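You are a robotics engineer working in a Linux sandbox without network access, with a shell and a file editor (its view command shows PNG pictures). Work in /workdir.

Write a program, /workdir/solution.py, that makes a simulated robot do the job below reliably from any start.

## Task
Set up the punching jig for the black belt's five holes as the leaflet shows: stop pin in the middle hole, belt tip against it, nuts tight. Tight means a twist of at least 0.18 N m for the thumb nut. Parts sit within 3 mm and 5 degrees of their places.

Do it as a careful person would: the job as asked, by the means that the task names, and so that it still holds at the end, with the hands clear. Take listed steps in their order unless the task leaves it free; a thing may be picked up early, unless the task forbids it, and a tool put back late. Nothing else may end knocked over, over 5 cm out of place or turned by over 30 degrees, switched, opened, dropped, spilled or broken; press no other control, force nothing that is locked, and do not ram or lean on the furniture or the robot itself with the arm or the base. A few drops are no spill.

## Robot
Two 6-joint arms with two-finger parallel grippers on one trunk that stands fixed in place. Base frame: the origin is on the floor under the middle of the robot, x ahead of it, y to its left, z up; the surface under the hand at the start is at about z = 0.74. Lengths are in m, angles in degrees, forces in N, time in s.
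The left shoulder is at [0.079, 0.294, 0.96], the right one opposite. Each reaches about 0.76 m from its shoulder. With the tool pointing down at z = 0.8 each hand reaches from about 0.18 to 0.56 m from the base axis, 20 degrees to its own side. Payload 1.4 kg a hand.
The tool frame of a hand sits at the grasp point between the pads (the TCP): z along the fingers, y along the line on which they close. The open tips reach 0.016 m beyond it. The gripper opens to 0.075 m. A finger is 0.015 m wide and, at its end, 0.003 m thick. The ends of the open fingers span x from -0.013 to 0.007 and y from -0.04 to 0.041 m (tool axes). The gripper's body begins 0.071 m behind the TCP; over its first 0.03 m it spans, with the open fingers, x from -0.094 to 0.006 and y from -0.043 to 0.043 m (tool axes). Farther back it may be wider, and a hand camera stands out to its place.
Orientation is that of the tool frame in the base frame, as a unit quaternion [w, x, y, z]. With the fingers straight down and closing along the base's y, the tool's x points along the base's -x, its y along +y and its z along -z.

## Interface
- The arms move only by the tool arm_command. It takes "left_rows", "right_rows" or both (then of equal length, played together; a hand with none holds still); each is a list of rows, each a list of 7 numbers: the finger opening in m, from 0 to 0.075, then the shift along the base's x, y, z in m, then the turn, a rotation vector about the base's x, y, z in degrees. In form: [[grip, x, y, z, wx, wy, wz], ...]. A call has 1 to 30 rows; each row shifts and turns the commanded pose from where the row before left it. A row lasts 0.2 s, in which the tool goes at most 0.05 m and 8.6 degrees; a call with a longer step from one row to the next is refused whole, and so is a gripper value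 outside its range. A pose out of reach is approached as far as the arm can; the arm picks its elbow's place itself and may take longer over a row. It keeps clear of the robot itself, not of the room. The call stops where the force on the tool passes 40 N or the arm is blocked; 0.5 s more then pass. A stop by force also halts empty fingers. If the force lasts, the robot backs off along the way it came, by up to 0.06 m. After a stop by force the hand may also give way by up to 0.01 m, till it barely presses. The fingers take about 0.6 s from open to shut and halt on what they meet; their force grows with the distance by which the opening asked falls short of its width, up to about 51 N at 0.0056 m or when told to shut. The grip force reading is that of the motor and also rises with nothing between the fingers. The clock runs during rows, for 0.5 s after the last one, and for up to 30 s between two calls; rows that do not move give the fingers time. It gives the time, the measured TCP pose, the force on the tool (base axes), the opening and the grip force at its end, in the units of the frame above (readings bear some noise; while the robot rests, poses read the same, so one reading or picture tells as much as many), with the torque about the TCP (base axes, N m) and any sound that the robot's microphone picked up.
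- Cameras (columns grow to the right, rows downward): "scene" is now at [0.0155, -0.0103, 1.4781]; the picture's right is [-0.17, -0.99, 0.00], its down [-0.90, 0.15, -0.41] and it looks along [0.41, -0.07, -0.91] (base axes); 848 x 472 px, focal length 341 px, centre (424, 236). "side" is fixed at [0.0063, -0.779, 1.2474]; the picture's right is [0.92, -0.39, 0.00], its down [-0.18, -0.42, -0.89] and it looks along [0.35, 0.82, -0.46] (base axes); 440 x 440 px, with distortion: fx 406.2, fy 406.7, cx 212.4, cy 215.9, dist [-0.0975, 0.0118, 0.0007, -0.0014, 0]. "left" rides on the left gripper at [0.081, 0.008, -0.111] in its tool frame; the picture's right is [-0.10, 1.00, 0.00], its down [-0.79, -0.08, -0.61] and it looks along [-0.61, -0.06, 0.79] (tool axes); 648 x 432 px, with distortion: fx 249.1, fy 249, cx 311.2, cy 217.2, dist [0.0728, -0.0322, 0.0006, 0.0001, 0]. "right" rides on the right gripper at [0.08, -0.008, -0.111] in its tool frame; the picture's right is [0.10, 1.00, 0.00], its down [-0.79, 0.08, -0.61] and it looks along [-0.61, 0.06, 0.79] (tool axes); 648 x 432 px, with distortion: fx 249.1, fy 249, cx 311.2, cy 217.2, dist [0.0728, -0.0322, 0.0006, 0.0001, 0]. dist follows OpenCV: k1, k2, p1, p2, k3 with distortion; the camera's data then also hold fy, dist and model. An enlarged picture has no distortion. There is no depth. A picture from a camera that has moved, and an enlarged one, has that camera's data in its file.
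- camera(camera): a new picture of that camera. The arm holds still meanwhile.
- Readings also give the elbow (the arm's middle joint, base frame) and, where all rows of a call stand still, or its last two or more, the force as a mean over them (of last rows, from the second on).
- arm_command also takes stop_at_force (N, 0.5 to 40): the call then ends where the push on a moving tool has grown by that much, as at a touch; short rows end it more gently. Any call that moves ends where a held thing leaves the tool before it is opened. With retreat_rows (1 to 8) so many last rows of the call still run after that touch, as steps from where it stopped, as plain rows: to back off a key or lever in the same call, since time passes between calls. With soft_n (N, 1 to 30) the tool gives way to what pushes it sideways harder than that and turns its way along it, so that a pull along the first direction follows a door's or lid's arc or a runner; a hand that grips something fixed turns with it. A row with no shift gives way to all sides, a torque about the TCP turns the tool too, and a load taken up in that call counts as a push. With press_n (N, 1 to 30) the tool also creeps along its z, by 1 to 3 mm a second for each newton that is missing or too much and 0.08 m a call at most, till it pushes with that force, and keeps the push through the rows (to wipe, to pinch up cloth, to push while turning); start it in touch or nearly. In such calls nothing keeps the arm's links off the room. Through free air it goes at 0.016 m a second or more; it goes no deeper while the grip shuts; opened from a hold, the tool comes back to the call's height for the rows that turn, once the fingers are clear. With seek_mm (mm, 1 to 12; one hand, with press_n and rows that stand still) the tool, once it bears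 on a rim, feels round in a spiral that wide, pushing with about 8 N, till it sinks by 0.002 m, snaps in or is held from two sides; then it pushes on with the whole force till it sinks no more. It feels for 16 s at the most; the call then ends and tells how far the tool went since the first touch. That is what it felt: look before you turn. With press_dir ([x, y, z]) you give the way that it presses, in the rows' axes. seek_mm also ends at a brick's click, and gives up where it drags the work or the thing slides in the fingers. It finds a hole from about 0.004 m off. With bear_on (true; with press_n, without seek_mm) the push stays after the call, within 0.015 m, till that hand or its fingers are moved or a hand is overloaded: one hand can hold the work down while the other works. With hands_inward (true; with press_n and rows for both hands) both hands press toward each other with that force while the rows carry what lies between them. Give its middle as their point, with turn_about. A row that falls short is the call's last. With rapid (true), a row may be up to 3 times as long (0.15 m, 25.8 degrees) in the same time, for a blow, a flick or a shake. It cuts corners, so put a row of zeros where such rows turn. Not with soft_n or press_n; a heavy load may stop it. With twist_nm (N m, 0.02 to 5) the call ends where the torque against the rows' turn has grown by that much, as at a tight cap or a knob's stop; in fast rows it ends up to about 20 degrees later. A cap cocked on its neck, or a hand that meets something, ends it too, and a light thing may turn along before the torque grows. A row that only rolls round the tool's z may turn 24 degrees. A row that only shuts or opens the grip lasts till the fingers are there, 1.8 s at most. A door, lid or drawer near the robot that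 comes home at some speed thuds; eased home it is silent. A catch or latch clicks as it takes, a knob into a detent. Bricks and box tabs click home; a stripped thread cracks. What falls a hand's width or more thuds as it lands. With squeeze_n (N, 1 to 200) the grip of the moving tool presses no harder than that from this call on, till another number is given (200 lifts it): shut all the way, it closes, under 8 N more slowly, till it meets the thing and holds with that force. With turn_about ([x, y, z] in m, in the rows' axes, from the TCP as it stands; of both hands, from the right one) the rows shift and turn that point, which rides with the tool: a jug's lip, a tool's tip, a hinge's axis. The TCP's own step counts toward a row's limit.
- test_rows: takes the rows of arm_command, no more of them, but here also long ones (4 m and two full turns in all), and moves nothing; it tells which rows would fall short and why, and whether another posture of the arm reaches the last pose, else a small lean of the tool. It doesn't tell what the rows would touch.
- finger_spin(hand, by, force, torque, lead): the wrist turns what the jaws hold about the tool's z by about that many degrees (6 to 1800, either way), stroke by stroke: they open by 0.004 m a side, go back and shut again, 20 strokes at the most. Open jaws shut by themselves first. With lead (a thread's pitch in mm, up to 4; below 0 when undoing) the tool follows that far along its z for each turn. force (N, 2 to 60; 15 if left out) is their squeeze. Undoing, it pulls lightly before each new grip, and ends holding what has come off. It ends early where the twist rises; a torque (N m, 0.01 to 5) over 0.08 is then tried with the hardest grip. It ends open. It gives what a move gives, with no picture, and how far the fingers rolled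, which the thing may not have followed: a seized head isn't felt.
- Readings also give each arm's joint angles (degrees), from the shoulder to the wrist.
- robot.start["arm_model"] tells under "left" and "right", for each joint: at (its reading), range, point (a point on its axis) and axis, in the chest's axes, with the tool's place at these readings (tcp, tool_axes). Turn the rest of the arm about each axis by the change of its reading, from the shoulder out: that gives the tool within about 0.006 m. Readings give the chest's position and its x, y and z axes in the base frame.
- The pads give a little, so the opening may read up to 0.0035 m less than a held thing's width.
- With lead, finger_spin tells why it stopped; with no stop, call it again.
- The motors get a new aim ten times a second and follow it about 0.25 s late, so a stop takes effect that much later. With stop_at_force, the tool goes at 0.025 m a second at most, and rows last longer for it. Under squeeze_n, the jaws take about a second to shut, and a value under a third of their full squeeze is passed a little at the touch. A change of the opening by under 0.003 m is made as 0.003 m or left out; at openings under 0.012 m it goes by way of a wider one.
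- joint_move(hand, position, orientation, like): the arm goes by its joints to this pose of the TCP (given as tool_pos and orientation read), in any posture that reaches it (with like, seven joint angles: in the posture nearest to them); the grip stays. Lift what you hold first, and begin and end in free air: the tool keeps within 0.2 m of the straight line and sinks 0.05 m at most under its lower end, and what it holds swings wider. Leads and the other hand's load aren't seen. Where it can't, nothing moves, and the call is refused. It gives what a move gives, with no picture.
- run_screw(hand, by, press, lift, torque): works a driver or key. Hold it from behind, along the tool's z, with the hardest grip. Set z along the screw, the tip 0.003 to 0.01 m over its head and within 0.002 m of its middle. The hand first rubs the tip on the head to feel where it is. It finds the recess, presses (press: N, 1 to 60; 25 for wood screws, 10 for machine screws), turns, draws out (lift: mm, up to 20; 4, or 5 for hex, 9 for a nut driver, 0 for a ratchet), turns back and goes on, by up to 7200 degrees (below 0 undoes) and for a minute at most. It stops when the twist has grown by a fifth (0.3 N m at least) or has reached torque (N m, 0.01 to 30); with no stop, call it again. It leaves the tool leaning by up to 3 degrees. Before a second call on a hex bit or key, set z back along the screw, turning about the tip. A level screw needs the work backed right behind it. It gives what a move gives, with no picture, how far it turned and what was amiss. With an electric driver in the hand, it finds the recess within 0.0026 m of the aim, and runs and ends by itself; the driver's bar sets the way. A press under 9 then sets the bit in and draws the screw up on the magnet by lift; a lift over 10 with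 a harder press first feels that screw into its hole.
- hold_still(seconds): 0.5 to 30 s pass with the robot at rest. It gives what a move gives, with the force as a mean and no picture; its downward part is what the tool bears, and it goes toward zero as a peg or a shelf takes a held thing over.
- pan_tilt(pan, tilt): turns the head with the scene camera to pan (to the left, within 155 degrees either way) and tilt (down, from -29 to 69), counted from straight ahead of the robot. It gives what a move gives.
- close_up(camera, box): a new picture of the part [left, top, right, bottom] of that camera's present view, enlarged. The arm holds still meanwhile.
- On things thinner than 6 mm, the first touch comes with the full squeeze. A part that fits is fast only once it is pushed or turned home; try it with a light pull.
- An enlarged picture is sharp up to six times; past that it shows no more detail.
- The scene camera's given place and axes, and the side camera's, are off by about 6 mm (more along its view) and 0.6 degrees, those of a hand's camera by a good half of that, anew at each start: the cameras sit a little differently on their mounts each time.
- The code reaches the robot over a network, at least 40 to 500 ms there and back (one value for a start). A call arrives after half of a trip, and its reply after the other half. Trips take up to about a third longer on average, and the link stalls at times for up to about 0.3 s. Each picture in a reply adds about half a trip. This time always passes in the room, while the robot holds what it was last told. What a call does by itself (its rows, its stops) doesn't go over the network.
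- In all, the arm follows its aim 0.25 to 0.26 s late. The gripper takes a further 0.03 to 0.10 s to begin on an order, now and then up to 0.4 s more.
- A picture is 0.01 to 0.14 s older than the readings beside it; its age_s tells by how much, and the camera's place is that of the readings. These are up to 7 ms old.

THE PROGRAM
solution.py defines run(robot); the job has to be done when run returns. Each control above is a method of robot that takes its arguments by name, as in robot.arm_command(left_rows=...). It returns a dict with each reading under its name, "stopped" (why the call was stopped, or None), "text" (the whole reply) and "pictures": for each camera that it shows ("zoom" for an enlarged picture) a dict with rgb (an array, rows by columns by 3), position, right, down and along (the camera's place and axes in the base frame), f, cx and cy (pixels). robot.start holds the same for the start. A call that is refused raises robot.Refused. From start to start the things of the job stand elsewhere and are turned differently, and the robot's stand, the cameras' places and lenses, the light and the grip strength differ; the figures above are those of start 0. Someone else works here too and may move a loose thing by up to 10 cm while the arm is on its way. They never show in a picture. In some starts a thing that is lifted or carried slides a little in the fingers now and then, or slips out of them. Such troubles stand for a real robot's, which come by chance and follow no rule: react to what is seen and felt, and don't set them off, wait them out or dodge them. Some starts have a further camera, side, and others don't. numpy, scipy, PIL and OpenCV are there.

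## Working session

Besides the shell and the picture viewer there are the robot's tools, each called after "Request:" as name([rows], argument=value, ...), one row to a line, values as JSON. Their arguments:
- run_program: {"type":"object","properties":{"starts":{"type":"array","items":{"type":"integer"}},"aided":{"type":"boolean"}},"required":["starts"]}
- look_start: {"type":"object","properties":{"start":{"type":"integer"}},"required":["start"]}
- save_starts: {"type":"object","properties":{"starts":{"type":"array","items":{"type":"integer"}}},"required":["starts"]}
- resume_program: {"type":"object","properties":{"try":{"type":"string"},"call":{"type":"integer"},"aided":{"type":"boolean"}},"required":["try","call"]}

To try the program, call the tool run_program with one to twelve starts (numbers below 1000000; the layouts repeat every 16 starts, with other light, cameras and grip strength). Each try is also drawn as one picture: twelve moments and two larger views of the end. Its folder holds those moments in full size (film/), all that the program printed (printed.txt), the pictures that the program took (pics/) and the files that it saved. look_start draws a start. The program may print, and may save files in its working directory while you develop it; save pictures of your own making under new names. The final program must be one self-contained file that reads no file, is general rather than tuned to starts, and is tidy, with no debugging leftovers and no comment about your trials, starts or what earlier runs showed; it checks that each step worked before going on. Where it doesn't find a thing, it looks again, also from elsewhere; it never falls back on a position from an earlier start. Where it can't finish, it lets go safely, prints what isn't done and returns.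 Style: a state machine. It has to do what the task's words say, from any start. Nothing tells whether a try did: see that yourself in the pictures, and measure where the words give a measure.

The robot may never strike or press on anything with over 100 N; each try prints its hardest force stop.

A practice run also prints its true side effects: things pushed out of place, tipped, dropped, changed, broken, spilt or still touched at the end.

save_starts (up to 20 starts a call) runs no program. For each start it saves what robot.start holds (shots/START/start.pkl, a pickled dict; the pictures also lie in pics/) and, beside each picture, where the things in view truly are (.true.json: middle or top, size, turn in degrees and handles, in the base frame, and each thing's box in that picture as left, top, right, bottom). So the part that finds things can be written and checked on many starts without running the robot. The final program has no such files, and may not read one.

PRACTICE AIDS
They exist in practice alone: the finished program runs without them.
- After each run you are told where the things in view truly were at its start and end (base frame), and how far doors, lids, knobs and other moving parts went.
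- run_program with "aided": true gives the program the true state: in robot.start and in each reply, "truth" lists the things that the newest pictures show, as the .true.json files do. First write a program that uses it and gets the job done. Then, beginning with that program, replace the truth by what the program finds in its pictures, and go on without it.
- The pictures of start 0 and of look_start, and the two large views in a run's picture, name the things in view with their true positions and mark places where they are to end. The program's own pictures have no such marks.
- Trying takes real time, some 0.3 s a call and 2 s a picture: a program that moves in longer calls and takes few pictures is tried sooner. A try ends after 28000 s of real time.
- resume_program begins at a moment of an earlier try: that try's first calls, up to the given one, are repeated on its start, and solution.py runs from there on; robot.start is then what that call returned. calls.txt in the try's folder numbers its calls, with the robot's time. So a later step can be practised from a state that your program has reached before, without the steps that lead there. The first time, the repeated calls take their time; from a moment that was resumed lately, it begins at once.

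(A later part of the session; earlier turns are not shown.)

Request:
run_program(starts=[4])

```text
start 4: the program ran to its end; ended at 4 s after 4 calls; force stops 0; side effects: none; picture: runs/002_start4/film.png
truly, at the start (base frame, m): punching pad middle [0.452, 0.325, 0.745], turned -168.0 degrees; stop pin middle [0.323, -0.096, 0.754], turned -23.0 degrees; pointed belt blank middle [0.254, 0.01, 0.77], turned -96.0 degrees; punch guide middle [0.317, 0.251, 0.754], turned -83.0 degrees; drive punch middle [0.47, -0.233, 0.782], turned -90.0 degrees; drive punch middle [0.47, -0.269, 0.782], turned -90.0 degrees; drive punch middle [0.47, -0.305, 0.782], turned -90.0 degrees; drive punch middle [0.47, -0.341, 0.782], turned -90.0 degrees; drive punch middle [0.47, -0.377, 0.782], turned -90.0 degrees; striking bar middle [0.507, 0.087, 0.749], turned 71.0 degrees; thumb nut middle [0.179, -0.148, 0.747], turned 133.0 degrees; thumb nut middle [0.373, -0.341, 0.747], turned -81.0 degrees; brass buckle prong middle [0.282, -0.554, 0.751], turned to -0.0 degrees (shut 0.0, open 75.0); brass buckle middle [0.287, -0.598, 0.744], turned -84.0 degrees; belt keeper middle [0.405, -0.57, 0.747], turned -75.0 degrees; leather washer middle [0.36, 0.433, 0.745], turned -90.0 degrees
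truly, at the end (base frame, m): punching pad middle [0.452, 0.325, 0.745], turned -168.0 degrees; stop pin middle [0.323, -0.096, 0.754], turned -23.0 degrees; pointed belt blank middle [0.254, 0.01, 0.77], turned -96.0 degrees; punch guide middle [0.317, 0.251, 0.754], turned -83.0 degrees; drive punch middle [0.47, -0.233, 0.782], turned -90.0 degrees; drive punch middle [0.47, -0.269, 0.782], turned -90.0 degrees; drive punch middle [0.47, -0.305, 0.782], turned -90.0 degrees; drive punch middle [0.47, -0.341, 0.782], turned -90.0 degrees; drive punch middle [0.47, -0.377, 0.782], turned -90.0 degrees; striking bar middle [0.507, 0.087, 0.749], turned 71.0 degrees; thumb nut middle [0.179, -0.148, 0.747], turned 133.0 degrees; thumb nut middle [0.373, -0.341, 0.747], turned -81.0 degrees; brass buckle prong middle [0.282, -0.554, 0.751], turned to -0.0 degrees (shut 0.0, open 75.0); brass buckle middle [0.287, -0.598, 0.744], turned -84.0 degrees; belt keeper middle [0.405, -0.57, 0.747], turned -75.0 degrees; leather washer middle [0.36, 0.433, 0.745], turned -90.0 degrees
truly, parts that move: brass buckle prong turns from 0 (shut) to 75 (open) degrees: -0 at the start, -0 to -0 on the way, -0 at the end
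clock: 1.5
left_tool_pos: [0.33, 0.2157, 0.9808]
left_orientation: [-0.001, 0.002, 1.0, -0.002]
left_ft_force: [0.3, 0.2, -0.1]
left_torque: [0.04, -0.04, -0.03]
left_grip_width: 0.075
left_gripper_force: 0.0
left_joint angles: [14.9, 11.6, 0.0, 91.6, 76.8, 89.8, 14.8]
left_elbow: [0.1309, 0.2809, 1.2189]
right_tool_pos: [0.2831, -0.4291, 0.9784]
right_orientation: [0.001, 0.001, 1.0, -0.005]
right_ft_force: [-0.7, -0.9, 0.3]
right_torque: [-0.01, -0.01, 0.01]
right_grip_width: 0.075
right_gripper_force: 0.0
right_joint angles: [-25.6, 5.0, 0.0, 99.7, 74.9, 90.5, -25.4]
right_elbow: [0.0991, -0.319, 1.2229]
chest position: [0.0001, 0.0002, 0.96]
chest axes: [[1.0, 0.0, 0.0], [0.0, 1.0, 0.0], [0.0, 0.0, 1.0]]
head pan, tilt: [-4.9, 45.0] []
437.32396011778945 242.72121638088765
3.37 times; it has an f, cx and cy of its own {'position': array([ 0.0392, -0.0073,  1.5049]), 'right': array([-0.0853, -0.9964,  0.    ]), 'down': array([-0.7047,  0.0603, -0.7069]), 'along': array([ 0.7043, -0.0603, -0.7073]), 'f': 1032.7, 'cx': 380.2, 'cy': 215.8, 'age_s': 0.024, 'rgb': (472, 848, 3)}
4.71 times; it has an f, cx and cy of its own {'position': array([ 0.0392, -0.0073,  1.5049]), 'right': array([-0.0853, -0.9964,  0.    ]), 'down': array([-0.7047,  0.0603, -0.7069]), 'along': array([ 0.7043, -0.0603, -0.7073]), 'f': 1443.0, 'cx': 358.0, 'cy': -211.6, 'age_s': 0.038, 'rgb': (472, 848, 3)}
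```

```bash
cd /workdir; ls -R runs/002_start4; cat runs/002_start4/calls.txt
```

```text
runs/002_start4:
calls.txt
film
film.png
pics
printed.txt
solution.py

runs/002_start4/film:
00_0s.png
01_0s.png
02_0s.png
03_2s.png
04_2s.png
05_2s.png
06_2s.png
07_2s.png
08_2s.png
09_4s.png
10_4s.png
11_4s.png

runs/002_start4/pics:
000_left.json
000_left.png
000_right.json
000_right.png
000_scene.json
000_scene.png
000_side.json
000_side.png
002_scene.json
002_scene.png
003_zoom.json
003_zoom.png
004_zoom.json
004_zoom.png
1 1.5 s pan_tilt
2 2.0 s camera
3 2.6 s close_up
4 3.3 s close_up
```

View /workdir/runs/002_start4/film.png

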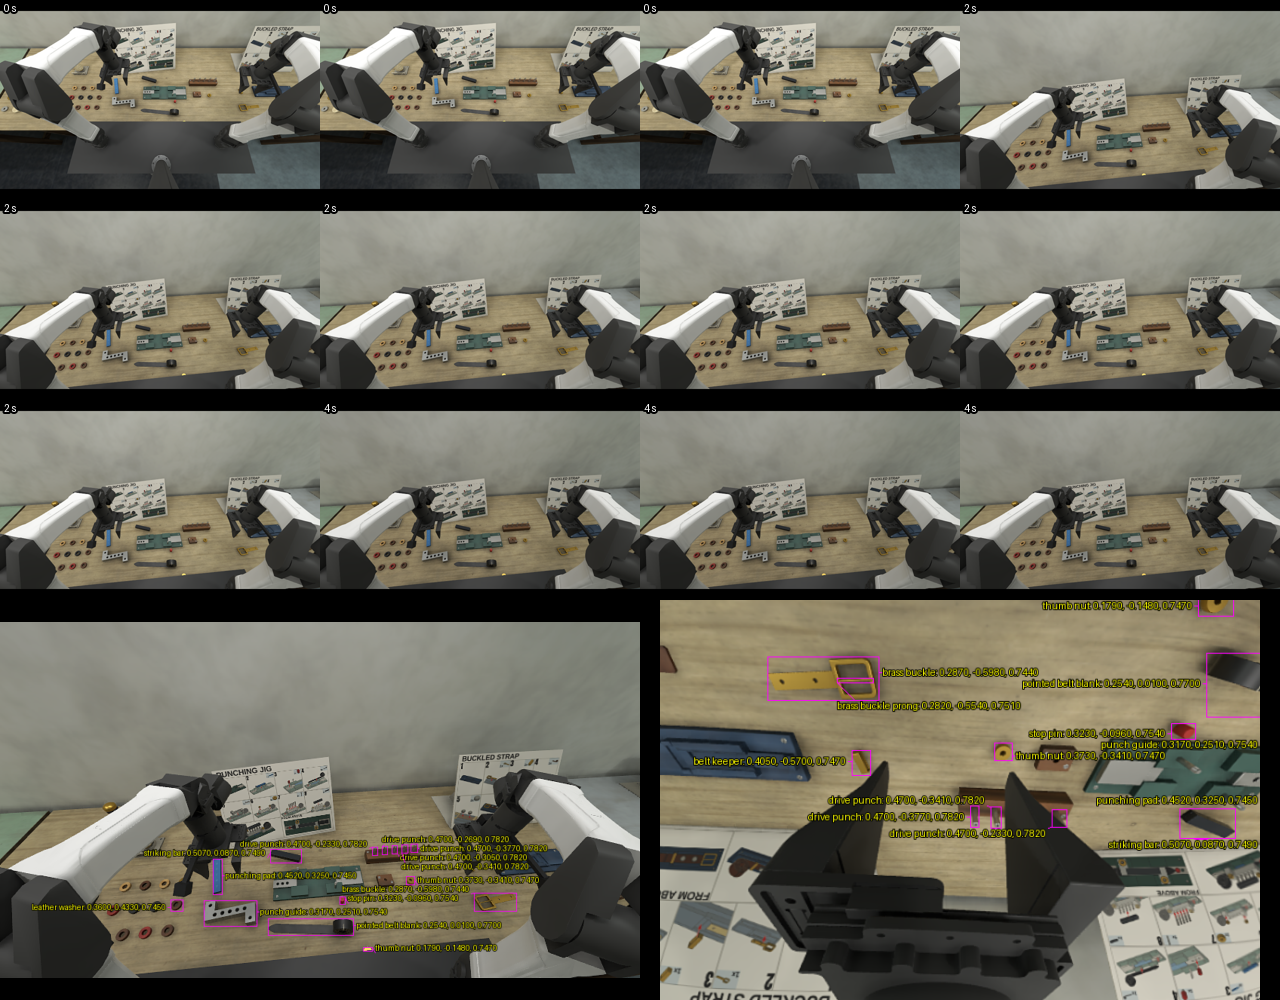

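```bash
cd /workdir; cat > solution.py <<'E'
import numpy as np
def run(robot):
    for box in ([365,45,555,190],[370,60,465,125],[455,65,555,125],[365,100,465,150],[450,105,550,155],[365,135,460,180],[445,140,540,190],[380,195,520,260],[500,180,620,280],[300,230,420,320],[395,240,525,305]):
        r=robot.close_up(camera='scene',box=box)
        print(r['text'])
E
```

```text
(no output)
```

Request:
run_program(starts=[1])

```text
start 1: the program ran to its end; ended at 3 s after 11 calls; force stops 0; side effects: none; picture: runs/003_start1/film.png
truly, at the start (base frame, m): punching pad middle [0.584, 0.36, 0.745], turned 162.0 degrees; stop pin middle [0.381, -0.285, 0.748], turned 100.0 degrees; pointed belt blank middle [0.312, -0.048, 0.77], turned -71.0 degrees; punch guide middle [0.291, 0.204, 0.754], turned 70.0 degrees; drive punch middle [0.52, -0.233, 0.782], turned -90.0 degrees; drive punch middle [0.52, -0.269, 0.782], turned -90.0 degrees; drive punch middle [0.52, -0.305, 0.782], turned -90.0 degrees; drive punch middle [0.52, -0.341, 0.782], turned -90.0 degrees; drive punch middle [0.52, -0.377, 0.782], turned -90.0 degrees; striking bar middle [0.508, 0.242, 0.749], turned 180.0 degrees; thumb nut middle [0.348, -0.248, 0.747], turned 101.0 degrees; thumb nut middle [0.284, -0.227, 0.747], turned -111.0 degrees; brass buckle prong middle [0.332, -0.554, 0.751], turned to -0.0 degrees (shut 0.0, open 75.0); brass buckle middle [0.337, -0.598, 0.744], turned -84.0 degrees; belt keeper middle [0.455, -0.57, 0.747], turned -75.0 degrees; leather washer middle [0.335, 0.433, 0.745], turned -90.0 degrees
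truly, at the end (base frame, m): punching pad middle [0.584, 0.36, 0.745], turned 162.0 degrees; stop pin middle [0.381, -0.285, 0.748], turned 100.0 degrees; pointed belt blank middle [0.312, -0.048, 0.77], turned -71.0 degrees; punch guide middle [0.291, 0.204, 0.754], turned 70.0 degrees; drive punch middle [0.52, -0.233, 0.782], turned -90.0 degrees; drive punch middle [0.52, -0.269, 0.782], turned -90.0 degrees; drive punch middle [0.52, -0.305, 0.782], turned -90.0 degrees; drive punch middle [0.52, -0.341, 0.782], turned -90.0 degrees; drive punch middle [0.52, -0.377, 0.782], turned -90.0 degrees; striking bar middle [0.508, 0.242, 0.749], turned 180.0 degrees; thumb nut middle [0.348, -0.248, 0.747], turned 101.0 degrees; thumb nut middle [0.284, -0.227, 0.747], turned -111.0 degrees; brass buckle prong middle [0.332, -0.554, 0.751], turned to -0.0 degrees (shut 0.0, open 75.0); brass buckle middle [0.337, -0.598, 0.744], turned -84.0 degrees; belt keeper middle [0.455, -0.57, 0.747], turned -75.0 degrees; leather washer middle [0.335, 0.433, 0.745], turned -90.0 degrees
truly, parts that move: brass buckle prong turns from 0 (shut) to 75 (open) degrees: -0 at the start, -0 to -0 on the way, -0 at the end
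3.26 times; it has an f, cx and cy of its own
7.26 times; it has an f, cx and cy of its own
7.87 times; it has an f, cx and cy of its own
8.48 times; it has an f, cx and cy of its own
8.48 times; it has an f, cx and cy of its own
8.93 times; it has an f, cx and cy of its own
8.93 times; it has an f, cx and cy of its own
6.06 times; it has an f, cx and cy of its own
4.72 times; it has an f, cx and cy of its own
5.24 times; it has an f, cx and cy of its own
6.52 times; it has an f, cx and cy of its own
```

View /workdir/runs/003_start1/pics/001_zoom.png

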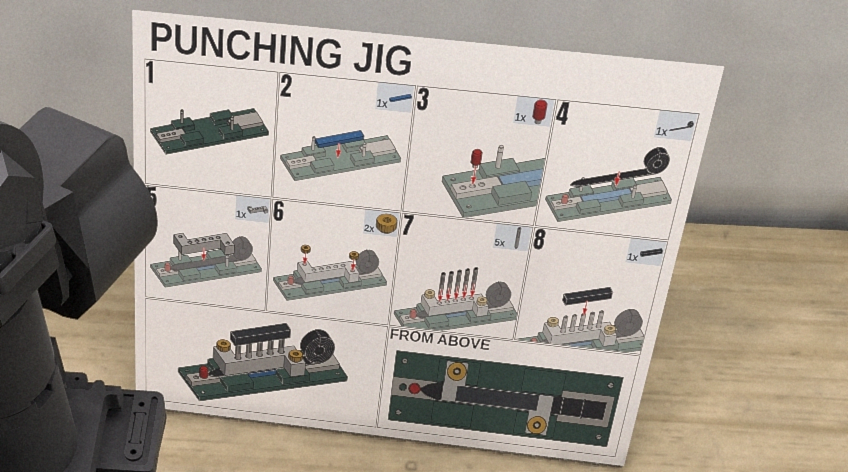

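```bash
cd /workdir; cat > /tmp/mont.py <<'E'
import sys,numpy as np
from PIL import Image,ImageDraw
out=sys.argv[1];cols=int(sys.argv[2]);sc=float(sys.argv[3]);fs=sys.argv[4:]
ims=[Image.open(f).convert('RGB') for f in fs]
ims=[i.resize((int(i.width*sc),int(i.height*sc)),Image.LANCZOS) for i in ims]
w=max(i.width for i in ims);h=max(i.height for i in ims)
rows=(len(ims)+cols-1)//cols
M=Image.new('RGB',(w*cols,h*rows))
for k,i in enumerate(ims):
    ImageDraw.Draw(i).text((3,3),'/'.join(fs[k].split('/')[-3:]),fill=(255,0,255))
    M.paste(i,((k%cols)*w,(k//cols)*h))
M.save(out)
E
mkdir -p tools; cp /tmp/mont.py tools/; python3 tools/mont.py /tmp/m.png 2 1 runs/003_start1/pics/00[2-7]_zoom.png;python3 tools/mont.py /tmp/n.png 2 1 runs/003_start1/pics/00[89]_zoom.png runs/003_start1/pics/01*_zoom.png
```

```text
(no output)
```

View /tmp/m.png

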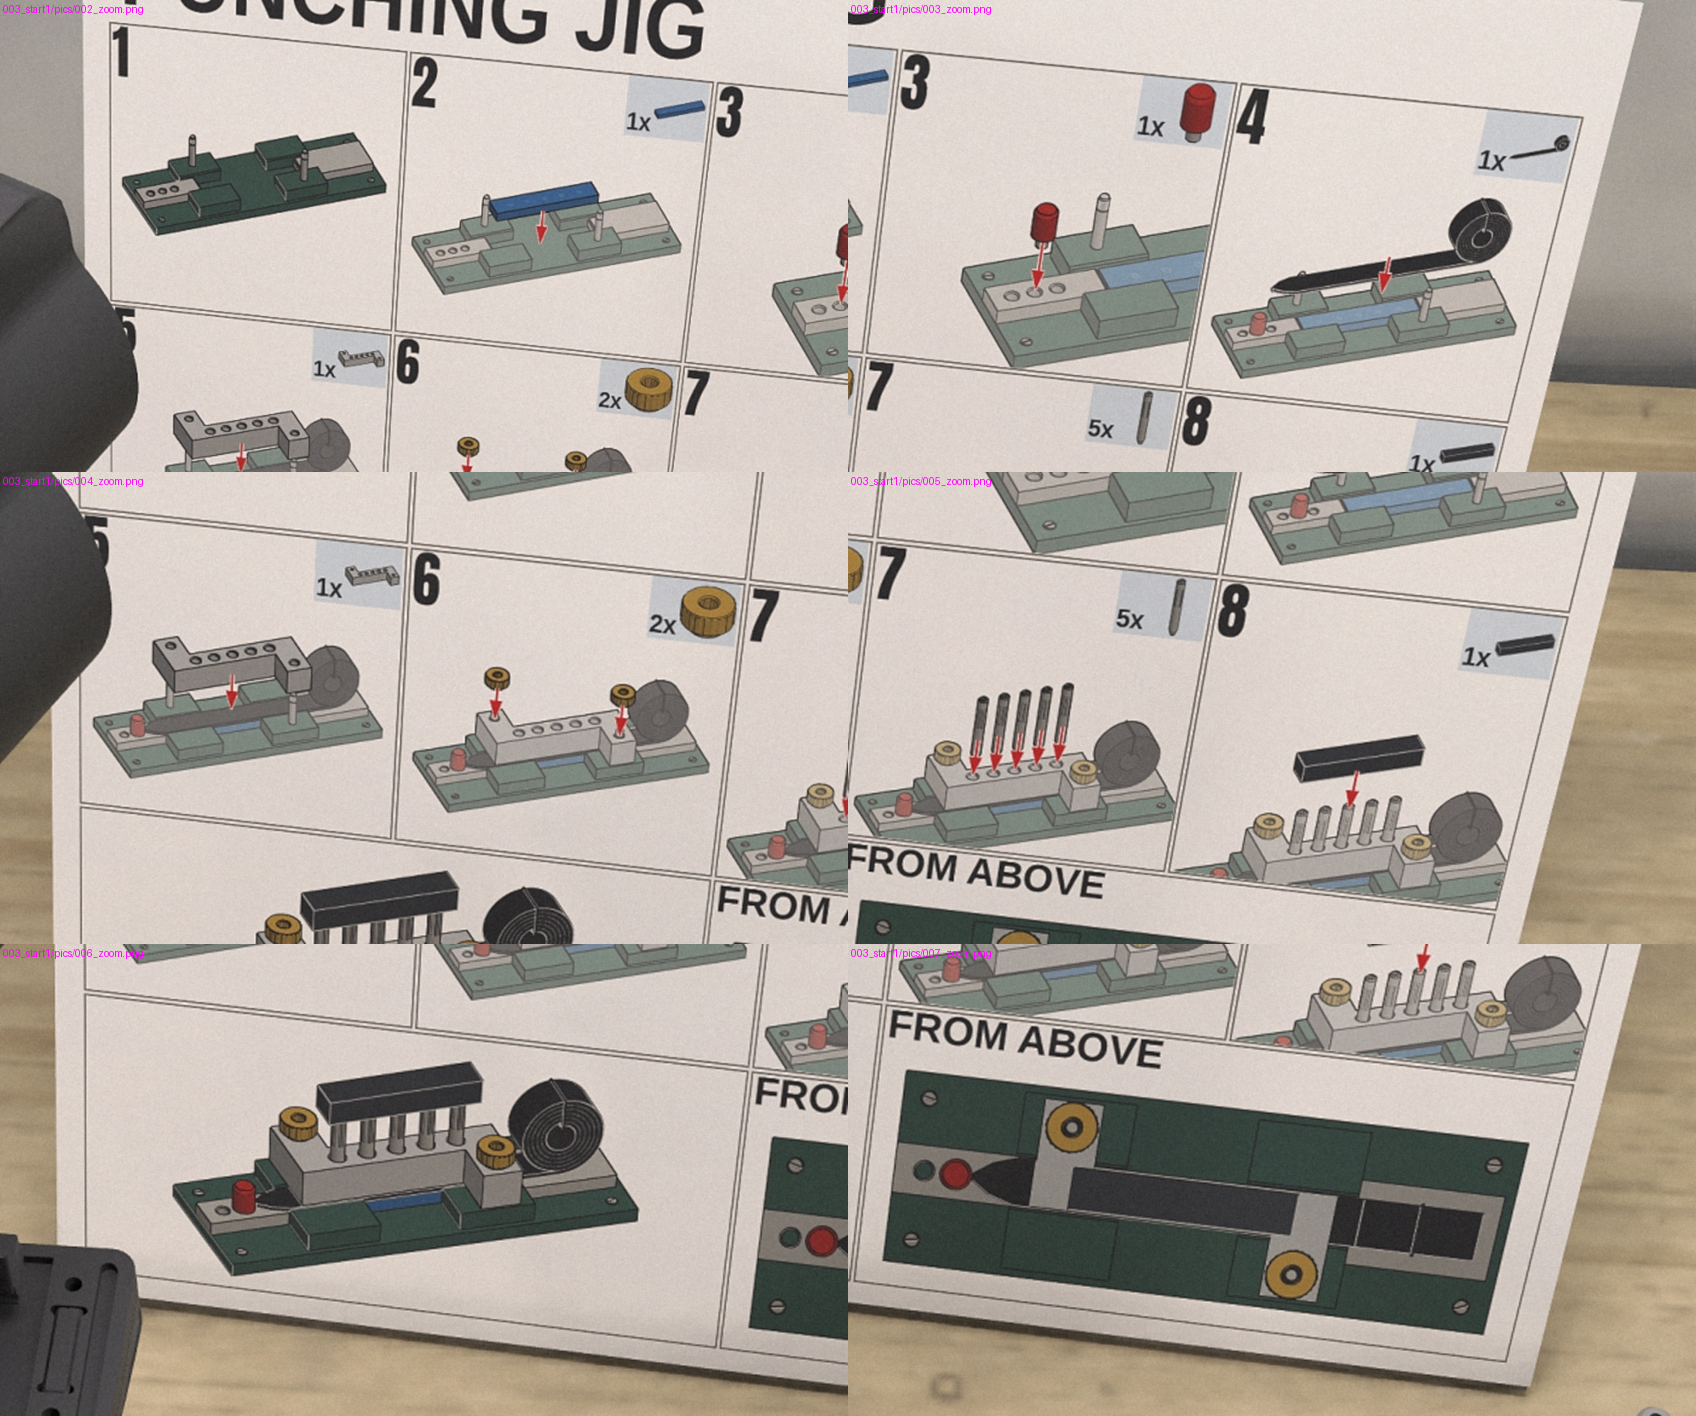

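View /tmp/n.png

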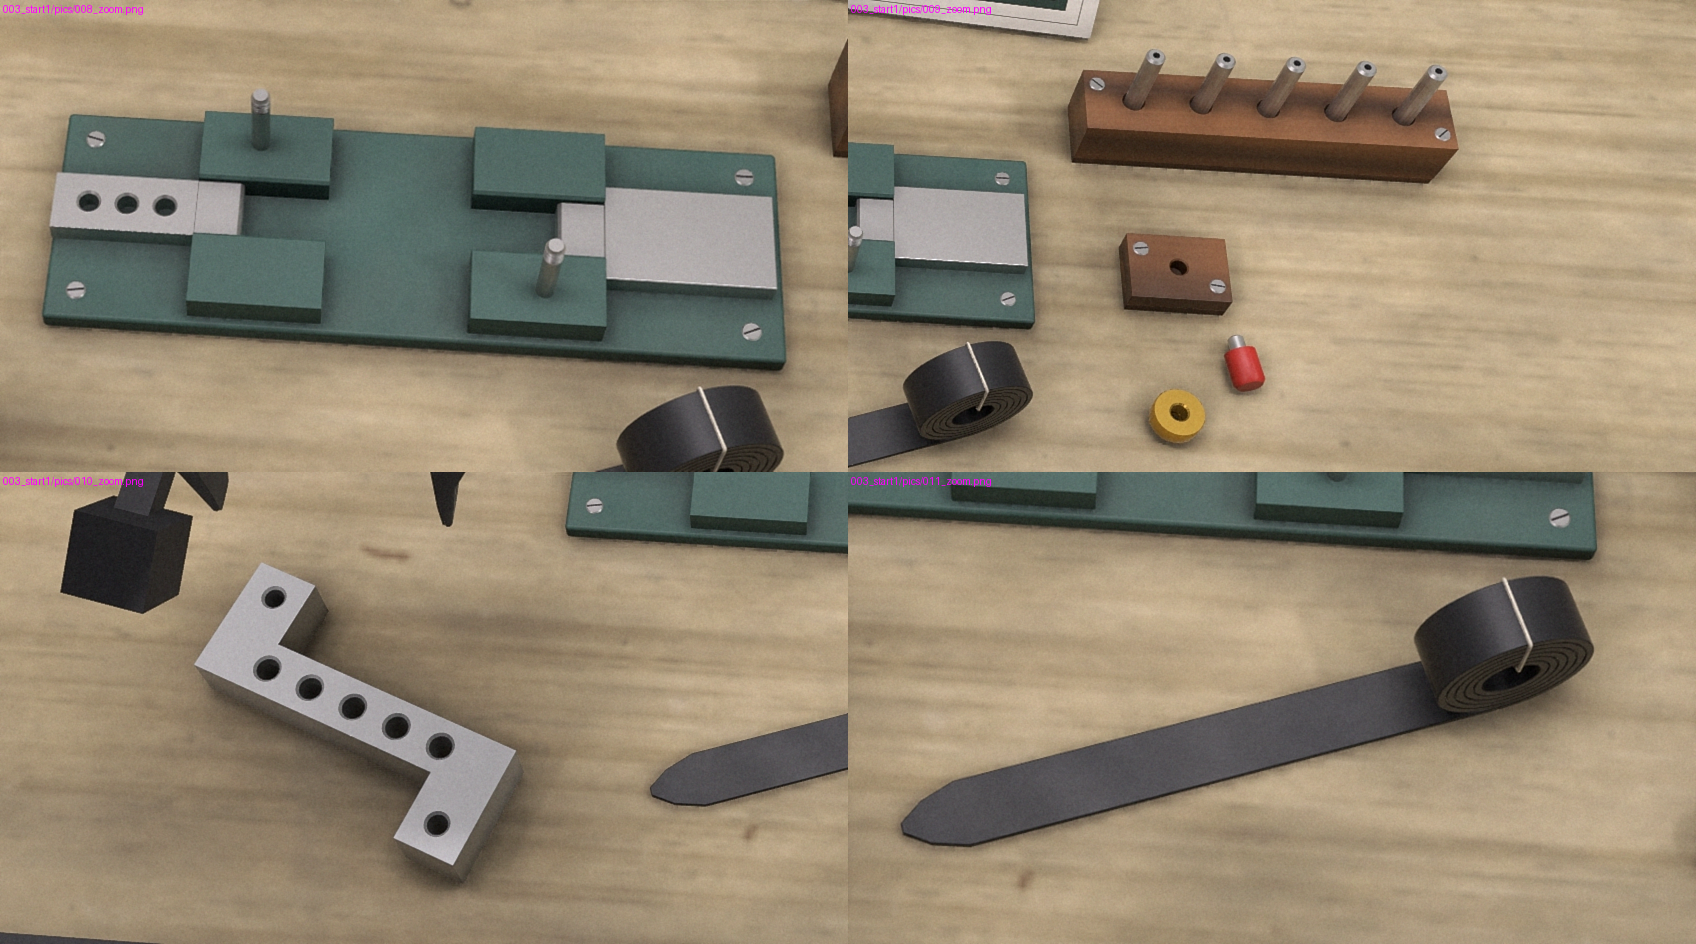

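```bash
cd /workdir
cat > solution.py <<'E'
import numpy as np, pickle, os, time
from scipy.spatial.transform import Rotation as Rot
LOG=[]
class L:
    def __init__(s,r): s.r=r; s.start=r.start
    def __getattr__(s,n):
        f=getattr(s.r,n)
        def g(**k):
            t=time.time()
            o=f(**k)
            LOG.append((n,k,{a:b for a,b in o.items() if a!='pictures'},list(o.get('pictures',{})),time.time()-t))
            return o
        return g
def run(robot):
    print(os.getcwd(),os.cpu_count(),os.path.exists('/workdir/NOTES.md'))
    r=L(robot)
    def show(tag,o): print(tag,o['clock'],o['left_tool_pos'],o['left_orientation'],o['left_ft_force'],o['left_joint angles'],o['stopped'],list(o['pictures']))
    show('start',robot.start)
    o=r.arm_command(left_rows=[[0.075,0.01,-0.01,-0.015,0,0,0]]*8); show('big',o); print(o['text'])
    o=r.arm_command(left_rows=[[0.075,0,0,0,0,0,0]]*3); show('zero',o)
    o=r.hold_still(seconds=3); show('hold',o)
    for ax in range(3):
        for sg in (1,-1):
            for i in range(10):
                row=[0.075,0,0,0,0,0,0]; row[1+ax]=sg*0.002
                o=r.arm_command(left_rows=[row]); show(f'ax{ax} {sg}',o)
    for ax in range(3):
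        for sg in (1,-1):
            for i in range(6):
                row=[0.075,0,0,0,0,0,0]; row[4+ax]=sg*1.5
                o=r.arm_command(left_rows=[row]); show(f'rot{ax} {sg}',o)
    o=r.test_rows(left_rows=[[0.075,0.4,0,0,0,0,0]]);print(o)
    print([round(l[-1],2) for l in LOG])
    pickle.dump(LOG,open('log.pkl','wb'))
E
```

```text
(no output)
```

Request:
run_program(starts=[1])

```text
start 1: the program ran to its end; ended at 91 s after 100 calls; force stops 0; side effects: none; picture: runs/004_start1/film.png
truly, at the start (base frame, m): punching pad middle [0.584, 0.36, 0.745], turned 162.0 degrees; stop pin middle [0.381, -0.285, 0.748], turned 100.0 degrees; pointed belt blank middle [0.312, -0.048, 0.77], turned -71.0 degrees; punch guide middle [0.291, 0.204, 0.754], turned 70.0 degrees; drive punch middle [0.52, -0.233, 0.782], turned -90.0 degrees; drive punch middle [0.52, -0.269, 0.782], turned -90.0 degrees; drive punch middle [0.52, -0.305, 0.782], turned -90.0 degrees; drive punch middle [0.52, -0.341, 0.782], turned -90.0 degrees; drive punch middle [0.52, -0.377, 0.782], turned -90.0 degrees; striking bar middle [0.508, 0.242, 0.749], turned 180.0 degrees; thumb nut middle [0.348, -0.248, 0.747], turned 101.0 degrees; thumb nut middle [0.284, -0.227, 0.747], turned -111.0 degrees; brass buckle prong middle [0.332, -0.554, 0.751], turned to -0.0 degrees (shut 0.0, open 75.0); brass buckle middle [0.337, -0.598, 0.744], turned -84.0 degrees; belt keeper middle [0.455, -0.57, 0.747], turned -75.0 degrees; leather washer middle [0.335, 0.433, 0.745], turned -90.0 degrees
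truly, at the end (base frame, m): punching pad middle [0.584, 0.36, 0.745], turned 162.0 degrees; stop pin middle [0.381, -0.285, 0.748], turned 100.0 degrees; pointed belt blank middle [0.312, -0.048, 0.77], turned -71.0 degrees; punch guide middle [0.291, 0.204, 0.754], turned 70.0 degrees; drive punch middle [0.52, -0.233, 0.782], turned -90.0 degrees; drive punch middle [0.52, -0.269, 0.782], turned -90.0 degrees; drive punch middle [0.52, -0.305, 0.782], turned -90.0 degrees; drive punch middle [0.52, -0.341, 0.782], turned -90.0 degrees; drive punch middle [0.52, -0.377, 0.782], turned -90.0 degrees; striking bar middle [0.508, 0.242, 0.749], turned 180.0 degrees; thumb nut middle [0.348, -0.248, 0.747], turned 101.0 degrees; thumb nut middle [0.284, -0.227, 0.747], turned -111.0 degrees; brass buckle prong middle [0.332, -0.554, 0.751], turned to -0.0 degrees (shut 0.0, open 75.0); brass buckle middle [0.337, -0.598, 0.744], turned -84.0 degrees; belt keeper middle [0.455, -0.57, 0.747], turned -75.0 degrees; punching leaflet middle [0.698, -0.021, 0.873], turned -95.0 degrees
truly, parts that move: brass buckle prong turns from 0 (shut) to 75 (open) degrees: -0 at the start, -0 to -0 on the way, -0 at the end
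35.1, 0.0, 86.0, 58.8, 89.6, 32.2] None []
rot2 1 82.4 [0.3694, 0.0861, 0.8602] [-0.002, -0.022, 1.0, -0.003] [1.5, -1.3, 0.1] [30.8, 35.0, 0.0, 86.2, 58.8, 89.6, 33.3] None []
rot2 1 83.4 [0.3697, 0.0857, 0.8611] [0.0, -0.035, 0.999, -0.003] [2.1, -0.8, -0.3] [30.8, 34.7, 0.0, 86.4, 58.6, 89.8, 34.7] None []
rot2 1 84.3 [0.3691, 0.0855, 0.8608] [-0.001, -0.047, 0.999, -0.002] [1.8, 0.2, -0.3] [30.7, 34.7, 0.0, 86.7, 58.6, 89.8, 36.1] None []
rot2 1 85.1 [0.3702, 0.0854, 0.8605] [-0.002, -0.062, 0.998, -0.002] [-0.9, 0.6, -0.5] [30.5, 34.7, 0.0, 86.6, 58.6, 89.8, 37.6] None []
rot2 1 86.0 [0.3696, 0.0852, 0.8593] [-0.002, -0.076, 0.997, -0.001] [1.9, -1.9, 0.2] [30.4, 34.7, 0.0, 87.0, 58.4, 89.8, 39.1] None []
rot2 -1 86.9 [0.3693, 0.0857, 0.8609] [-0.001, -0.065, 0.998, -0.001] [-2.7, 1.8, 0.1] [30.5, 34.5, 0.0, 86.9, 58.6, 89.9, 38.0] None []
rot2 -1 87.7 [0.3702, 0.0861, 0.8612] [0.001, -0.051, 0.999, -0.002] [-2.4, 1.0, 0.7] [30.6, 34.6, 0.0, 86.6, 58.6, 89.9, 36.5] None []
rot2 -1 88.7 [0.3696, 0.0863, 0.8606] [0.001, -0.04, 0.999, -0.002] [-1.3, 0.6, -0.1] [30.7, 34.6, 0.0, 86.8, 58.4, 89.9, 35.3] None []
rot2 -1 89.5 [0.3695, 0.0863, 0.8605] [0.001, -0.026, 1.0, -0.002] [-2.1, 1.3, 0.0] [30.8, 34.7, 0.0, 86.6, 58.4, 89.9, 33.9] None []
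rot2 -1 90.4 [0.3697, 0.0863, 0.8609] [0.002, -0.016, 1.0, -0.003] [-2.4, 1.7, 0.1] [30.9, 34.7, 0.0, 86.5, 58.5, 89.9, 32.7] None []
rot2 -1 91.3 [0.3697, 0.0862, 0.8613] [0.002, -0.003, 1.0, -0.003] [-0.2, 1.2, -0.2] [31.1, 34.7, 0.0, 86.4, 58.5, 89.9, 31.4] None []
{'stopped': None, 'text': 'left hand would fall short: row 1 (row 1: joint 4 at its end (1 is at the shoulder); short by 0.285 m and 0.0 degrees; no clear posture reaches the last pose from here)', 'left hand would fall short': 'row 1 (row 1: joint 4 at its end (1 is at the shoulder); short by 0.285 m and 0.0 degrees; no clear posture reaches the last pose from here)', 'pictures': {}}
[0.57, 0.27, 0.63, 0.38, 0.23, 0.21, 0.2, 0.21, 0.21, 0.33, 0.21, 0.21, 0.2, 0.23, 0.22, 0.33, 0.23, 0.24, 0.23, 0.23, 0.24, 0.36, 0.23, 0.24, 0.23, 0.19, 0.19, 0.3, 0.2, 0.2, 0.2, 0.21, 0.2, 0.32, 0.19, 0.19, 0.19, 0.2, 0.27, 0.41, 0.25, 0.24, 0.23, 0.25, 0.21, 0.36, 0.22, 0.21, 0.21, 0.2, 0.2, 0.32, 0.2, 0.2, 0.2, 0.2, 0.2, 0.32, 0.21, 0.2, 0.21, 0.21, 0.2, 0.32, 0.2, 0.21, 0.2, 0.21, 0.2, 0.32, 0.24, 0.23, 0.21, 0.22, 0.23, 0.33, 0.2, 0.22, 0.21, 0.22, 0.22, 0.32, 0.21, 0.21, 0.21, 0.26, 0.24, 0.35, 0.23, 0.26, 0.25, 0.23, 0.25, 0.37, 0.23, 0.27, 0.24, 0.23, 0.25, 0.26]
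```

```bash
cd /workdir; ls runs/004_start1; head -90 runs/004_start1/printed.txt | cut -c1-200
```

```text
calls.txt
film
film.png
log.pkl
pics
printed.txt
solution.py
/workdir/runs/004_start1 2 True
start 0.0 [0.2899, 0.1662, 0.9804] [0.001, 0.001, 1.0, -0.002] [-0.2, 0.2, -0.5] [25.9, 6.9, 0.0, 97.1, 75.8, 89.8, 25.8] None ['scene', 'right', 'left', 'side']
big 2.2 [0.3679, 0.0884, 0.8603] [0.0, 0.002, 1.0, -0.003] [-3.6, 3.5, 0.7] [30.9, 34.6, 0.0, 86.9, 58.4, 89.8, 30.7] None []
clock: 2.2
left_tool_pos: [0.3679, 0.0884, 0.8603]
left_orientation: [0.0, 0.002, 1.0, -0.003]
left_ft_force: [-3.6, 3.5, 0.7]
left_torque: [0.0, 0.02, -0.06]
left_grip_width: 0.075
left_gripper_force: 0.0
left_joint angles: [30.9, 34.6, 0.0, 86.9, 58.4, 89.8, 30.7]
left_elbow: [0.2061, 0.2129, 1.1769]
right_tool_pos: [0.2878, -0.4181, 0.9796]
right_orientation: [-0.001, 0.001, 1.0, -0.003]
right_ft_force: [0.6, 0.0, 0.6]
right_torque: [-0.02, -0.02, 0.03]
right_grip_width: 0.075
right_gripper_force: 0.0
right_joint angles: [-23.3, 5.1, 0.0, 99.3, 75.5, 90.3, -23.2]
right_elbow: [0.0999, -0.317, 1.223]
left joints allow a turn about the tool's z of: [150.0, -90.0]
chest position: [-0.0, -0.0, 0.9601]
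chest axes: [[1.0, 0.0, 0.0], [0.0, 1.0, 0.0], [0.0, 0.0, 1.0]]
head pan, tilt: [4.7, 62.0]
zero 3.5 [0.3684, 0.088, 0.8604] [0.0, 0.003, 1.0, -0.003] [-1.2, 1.1, 0.3] [31.0, 34.7, 0.0, 86.7, 58.5, 89.8, 30.7] None []
hold 7.2 [0.3683, 0.088, 0.8604] [0.0, 0.003, 1.0, -0.003] [-0.3, 1.0, -0.2] [31.0, 34.7, 0.0, 86.7, 58.5, 89.8, 30.7] None []
ax0 1 8.1 [0.371, 0.0872, 0.8609] [0.002, 0.002, 1.0, -0.004] [-1.2, 2.0, -0.8] [30.9, 35.1, 0.0, 85.9, 58.7, 89.8, 30.7] None []
ax0 1 9.0 [0.3733, 0.0858, 0.8604] [0.002, 0.002, 1.0, -0.004] [-2.8, 1.9, -0.4] [30.9, 35.7, 0.0, 85.1, 58.9, 89.8, 30.7] None []
ax0 1 9.8 [0.3756, 0.0854, 0.8605] [0.002, 0.001, 1.0, -0.004] [-2.0, 0.7, 0.5] [30.8, 36.1, 0.0, 84.3, 59.3, 89.8, 30.6] None []
ax0 1 10.7 [0.3785, 0.0852, 0.8608] [0.002, 0.0, 1.0, -0.003] [-3.1, 1.6, 0.1] [30.6, 36.6, 0.0, 83.4, 59.6, 89.8, 30.5] None []
ax0 1 11.6 [0.3804, 0.0854, 0.8615] [0.002, 0.0, 1.0, -0.003] [-2.4, 1.0, -1.4] [30.4, 37.0, 0.0, 82.7, 59.9, 89.8, 30.4] None []
ax0 1 12.4 [0.3823, 0.0856, 0.8616] [0.002, 0.0, 1.0, -0.003] [-2.6, 1.3, -0.6] [30.2, 37.4, 0.0, 82.0, 60.3, 89.8, 30.2] None []
ax0 1 13.3 [0.3845, 0.0863, 0.8607] [0.002, 0.0, 1.0, -0.003] [-1.8, 0.5, -0.2] [30.0, 37.8, 0.0, 81.5, 60.4, 89.8, 30.1] None []
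ax0 1 14.2 [0.3855, 0.0861, 0.8599] [0.001, 0.0, 1.0, -0.003] [-4.3, 0.8, -0.6] [30.0, 38.0, 0.0, 81.3, 60.4, 89.8, 30.0] None []
ax0 1 15.1 [0.3881, 0.0858, 0.8604] [0.002, 0.0, 1.0, -0.004] [-2.4, 1.0, -0.7] [29.9, 38.5, 0.0, 80.4, 60.8, 89.8, 29.9] None []
ax0 1 15.9 [0.39, 0.0855, 0.8612] [0.003, 0.0, 1.0, -0.004] [0.2, -0.4, 0.3] [29.8, 38.7, 0.0, 79.8, 61.0, 89.8, 29.8] None []
ax0 -1 16.8 [0.388, 0.0859, 0.86] [0.0, 0.0, 1.0, -0.002] [2.4, -1.7, -0.6] [29.8, 38.7, 0.0, 80.2, 61.0, 89.8, 29.8] None []
ax0 -1 17.7 [0.3856, 0.0862, 0.8605] [-0.001, 0.002, 1.0, -0.002] [2.8, -2.0, 0.5] [30.0, 38.3, 0.0, 80.7, 60.9, 89.8, 29.8] None []
ax0 -1 18.6 [0.3833, 0.0866, 0.8598] [-0.001, 0.002, 1.0, -0.002] [3.3, -1.7, 0.4] [30.1, 37.9, 0.0, 81.5, 60.6, 89.8, 29.9] None []
ax0 -1 19.4 [0.3818, 0.0876, 0.8601] [-0.001, 0.002, 1.0, -0.002] [4.2, -2.5, -0.7] [30.1, 37.5, 0.0, 82.2, 60.3, 89.8, 29.8] None []
ax0 -1 20.3 [0.3799, 0.0872, 0.8603] [-0.002, 0.002, 1.0, -0.001] [2.8, -2.0, 0.0] [30.3, 37.2, 0.0, 82.6, 60.2, 89.8, 30.0] None []
ax0 -1 21.1 [0.3781, 0.0871, 0.8603] [-0.001, 0.003, 1.0, -0.002] [3.4, -2.0, -0.3] [30.4, 36.8, 0.0, 83.4, 59.8, 89.8, 30.2] None []
ax0 -1 22.0 [0.3751, 0.0867, 0.8608] [-0.001, 0.002, 1.0, -0.002] [2.1, -0.7, -0.1] [30.6, 36.3, 0.0, 84.1, 59.7, 89.8, 30.4] None []
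ax0 -1 22.9 [0.3735, 0.0872, 0.86] [-0.002, 0.003, 1.0, -0.002] [1.7, -1.5, -0.2] [30.7, 36.0, 0.0, 84.7, 59.4, 89.8, 30.4] None []
ax0 -1 23.8 [0.3713, 0.0863, 0.8594] [-0.001, 0.003, 1.0, -0.002] [1.9, -1.4, -0.7] [31.0, 35.7, 0.0, 85.4, 59.0, 89.8, 30.7] None []
ax0 -1 24.6 [0.3697, 0.0867, 0.8598] [-0.001, 0.003, 1.0, -0.002] [1.9, -0.9, -0.5] [31.0, 35.3, 0.0, 85.8, 58.9, 89.8, 30.7] None []
ax1 1 25.5 [0.3697, 0.0887, 0.8597] [-0.001, 0.001, 1.0, -0.002] [4.3, -2.6, -0.7] [30.8, 35.0, 0.0, 86.3, 58.6, 89.8, 30.7] None []
ax1 1 26.4 [0.3696, 0.0903, 0.8596] [-0.001, 0.0, 1.0, -0.002] [2.0, -2.1, -0.2] [30.6, 34.9, 0.0, 86.6, 58.5, 89.8, 30.6] None []
ax1 1 27.2 [0.3698, 0.0925, 0.8601] [-0.001, 0.0, 1.0, -0.002] [4.8, -2.7, 0.2] [30.3, 34.6, 0.0, 86.9, 58.5, 89.8, 30.3] None []
ax1 1 28.1 [0.3696, 0.0946, 0.8602] [-0.002, 0.0, 1.0, -0.002] [1.6, -1.3, 0.5] [30.1, 34.4, 0.0, 87.2, 58.4, 89.8, 30.1] None []
ax1 1 28.9 [0.3689, 0.0961, 0.8604] [-0.002, 0.0, 1.0, -0.002] [0.8, -0.7, 0.4] [29.9, 34.1, 0.0, 87.8, 58.2, 89.8, 29.9] None []
ax1 1 29.8 [0.3687, 0.0982, 0.8607] [-0.002, 0.0, 1.0, -0.001] [2.3, -1.0, 0.0] [29.7, 33.8, 0.0, 88.0, 58.2, 89.8, 29.7] None []
ax1 1 30.7 [0.3684, 0.1005, 0.8611] [-0.001, 0.0, 1.0, -0.002] [2.4, -2.0, 0.9] [29.4, 33.4, 0.0, 88.6, 58.0, 89.8, 29.4] None []
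ax1 1 31.5 [0.3682, 0.1015, 0.8613] [0.0, 0.0, 1.0, -0.002] [3.7, -2.4, 0.7] [29.3, 33.2, 0.0, 89.0, 57.8, 89.8, 29.3] None []
ax1 1 32.4 [0.3682, 0.1035, 0.8608] [-0.001, 0.0, 1.0, -0.002] [1.6, -1.4, -0.3] [29.1, 33.1, 0.0, 89.2, 57.7, 89.8, 29.0] None []
ax1 1 33.3 [0.3675, 0.105, 0.8612] [-0.001, 0.0, 1.0, -0.002] [1.5, -1.5, 0.0] [28.9, 32.8, 0.0, 89.6, 57.6, 89.8, 28.9] None []
ax1 -1 34.2 [0.3688, 0.1035, 0.8623] [0.001, 0.001, 1.0, -0.003] [-3.4, 2.0, -0.4] [29.0, 32.9, 0.0, 89.1, 57.8, 89.8, 28.9] None []
ax1 -1 35.0 [0.3689, 0.1026, 0.8618] [0.001, 0.002, 1.0, -0.003] [-1.0, 2.4, -0.4] [29.2, 33.1, 0.0, 89.0, 57.7, 89.8, 28.9] None []
ax1 -1 35.9 [0.3695, 0.1003, 0.8622] [0.002, 0.003, 1.0, -0.003] [-4.0, 2.2, -0.5] [29.4, 33.3, 0.0, 88.5, 57.8, 89.8, 29.1] None []
ax1 -1 36.8 [0.3704, 0.0992, 0.8613] [0.002, 0.003, 1.0, -0.004] [-2.0, 1.0, 0.7] [29.5, 33.6, 0.0, 88.3, 57.8, 89.8, 29.2] None []
ax1 -1 37.6 [0.3711, 0.097, 0.8615] [0.002, 0.003, 1.0, -0.004] [-1.9, 1.1, -1.1] [29.7, 34.0, 0.0, 87.6, 58.1, 89.8, 29.4] None []
ax1 -1 38.6 [0.3699, 0.0943, 0.8609] [0.002, 0.003, 1.0, -0.003] [-3.3, 2.4, 1.3] [30.1, 34.1, 0.0, 87.5, 58.1, 89.8, 29.9] None []
ax1 -1 39.7 [0.3703, 0.0919, 0.8614] [0.002, 0.003, 1.0, -0.004] [1.8, -1.7, 0.6] [30.3, 34.3, 0.0, 87.0, 58.3, 89.8, 30.1] None []
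ax1 -1 40.6 [0.3699, 0.09, 0.8611] [0.001, 0.002, 1.0, -0.003] [-1.6, 1.9, 0.5] [30.6, 34.6, 0.0, 86.7, 58.5, 89.8, 30.4] None []
ax1 -1 41.5 [0.3692, 0.0878, 0.8613] [0.001, 0.003, 1.0, -0.003] [-2.4, 0.8, 0.5] [30.9, 34.7, 0.0, 86.4, 58.6, 89.8, 30.7] None []
ax1 -1 42.3 [0.3697, 0.0859, 0.8609] [0.001, 0.003, 1.0, -0.003] [-1.5, 1.7, -0.3] [31.1, 35.0, 0.0, 86.1, 58.6, 89.8, 30.9] None []
ax2 1 43.3 [0.37, 0.0858, 0.8626] [0.001, 0.003, 1.0, -0.003] [-1.6, 1.0, -0.6] [31.1, 35.0, 0.0, 85.7, 59.1, 89.8, 30.8] None []
ax2 1 44.1 [0.3701, 0.0858, 0.8639] [0.001, 0.003, 1.0, -0.003] [-0.7, 1.6, -0.2] [31.1, 34.9, 0.0, 85.4, 59.4, 89.8, 30.8] None []
ax2 1 45.0 [0.37, 0.0861, 0.8658] [0.001, 0.002, 1.0, -0.003] [2.6, -2.0, -0.7] [31.1, 34.8, 0.0, 85.2, 59.8, 89.8, 30.9] None []
ax2 1 45.9 [0.3699, 0.0862, 0.8681] [0.001, 0.002, 1.0, -0.003] [2.8, -1.1, -0.1] [31.1, 34.6, 0.0, 85.1, 60.1, 89.8, 30.9] None []
ax2 1 46.7 [0.3695, 0.0864, 0.8693] [0.0, 0.002, 1.0, -0.002] [0.0, -0.5, -0.5] [31.1, 34.5, 0.0, 84.8, 60.5, 89.8, 30.9] None []
ax2 1 47.6 [0.3693, 0.0866, 0.8713] [0.0, 0.002, 1.0, -0.002] [0.8, 0.7, -1.2] [31.1, 34.4, 0.0, 84.6, 60.9, 89.8, 30.9] None []
ax2 1 48.5 [0.3694, 0.0865, 0.873] [0.0, 0.002, 1.0, -0.002] [0.5, 0.8, -1.2] [31.1, 34.3, 0.0, 84.4, 61.2, 89.8, 30.9] None []
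ax2 1 49.3 [0.3692, 0.0862, 0.8748] [0.0, 0.002, 1.0, -0.002] [-0.1, 0.4, -1.0] [31.1, 34.2, 0.0, 84.1, 61.7, 89.8, 30.9] None []
ax2 1 50.2 [0.3692, 0.0872, 0.8771] [0.0, 0.002, 1.0, -0.003] [0.6, 0.1, -0.1] [31.0, 33.9, 0.0, 84.0, 61.9, 89.8, 30.9] None []
ax2 1 51.0 [0.369, 0.0867, 0.8788] [0.0, 0.002, 1.0, -0.002] [0.2, -0.1, -1.2] [31.0, 33.9, 0.0, 83.7, 62.4, 89.8, 30.9] None []
ax2 -1 51.9 [0.3688, 0.0868, 0.8777] [-0.001, 0.002, 1.0, -0.002] [0.8, -0.3, 0.1] [31.1, 33.9, 0.0, 83.9, 62.1, 89.8, 30.9] None []
ax2 -1 52.8 [0.3693, 0.0869, 0.8773] [0.0, 0.002, 1.0, -0.003] [-0.6, -0.2, 0.4] [31.0, 34.0, 0.0, 83.9, 62.0, 89.8, 30.9] None []
ax2 -1 53.6 [0.3693, 0.0868, 0.8746] [0.0, 0.002, 1.0, -0.002] [-1.5, -0.1, -0.2] [31.0, 34.2, 0.0, 84.2, 61.6, 89.8, 30.9] None []
ax2 -1 54.5 [0.3693, 0.0865, 0.8728] [0.0, 0.002, 1.0, -0.002] [-3.7, 2.1, 0.6] [31.1, 34.3, 0.0, 84.3, 61.3, 89.8, 30.9] None []
ax2 -1 55.3 [0.3697, 0.0859, 0.8711] [-0.001, 0.002, 1.0, -0.002] [-1.7, 0.5, 0.6] [31.1, 34.6, 0.0, 84.3, 61.1, 89.8, 30.9] None []
ax2 -1 56.2 [0.3695, 0.0859, 0.8693] [0.0, 0.002, 1.0, -0.003] [0.0, -0.3, 0.5] [31.1, 34.6, 0.0, 84.8, 60.5, 89.8, 30.9] None []
ax2 -1 57.1 [0.3692, 0.0862, 0.8673] [0.0, 0.002, 1.0, -0.003] [0.7, -0.2, 1.4] [31.1, 34.6, 0.0, 85.2, 60.0, 89.8, 30.9] None []
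ax2 -1 57.9 [0.3699, 0.0869, 0.8654] [0.001, 0.001, 1.0, -0.003] [-0.1, -0.8, 1.1] [31.0, 34.7, 0.0, 85.5, 59.6, 89.8, 30.9] None []
ax2 -1 58.8 [0.3701, 0.0868, 0.863] [0.0, 0.001, 1.0, -0.003] [-0.4, 0.9, 0.7] [31.0, 35.0, 0.0, 85.6, 59.3, 89.8, 30.9] None []
ax2 -1 59.6 [0.3697, 0.0864, 0.8616] [0.0, 0.002, 1.0, -0.003] [-1.0, -0.5, 0.2] [31.0, 35.0, 0.0, 85.9, 58.9, 89.8, 30.9] None []
rot0 1 60.5 [0.3704, 0.0863, 0.86] [-0.001, 0.003, 1.0, 0.011] [-3.1, 2.2, 0.1] [31.5, 36.1, 0.0, 84.4, 60.2, 91.0, 31.2] None []
rot0 1 61.4 [0.3707, 0.0855, 0.8607] [0.004, 0.004, 1.0, 0.022] [-1.0, 1.6, -0.1] [32.1, 36.5, 0.0, 83.7, 60.8, 92.3, 31.6] None []
rot0 1 62.2 [0.37, 0.0862, 0.8601] [0.003, 0.002, 0.999, 0.037] [-2.8, 2.2, -0.7] [32.7, 37.3, 0.0, 82.5, 62.2, 93.8, 32.5] None []
rot0 1 63.1 [0.3693, 0.0863, 0.8605] [0.002, 0.004, 0.999, 0.049] [-1.1, 2.6, -1.1] [33.1, 37.8, 0.0, 81.7, 63.3, 94.8, 32.9] None []
```

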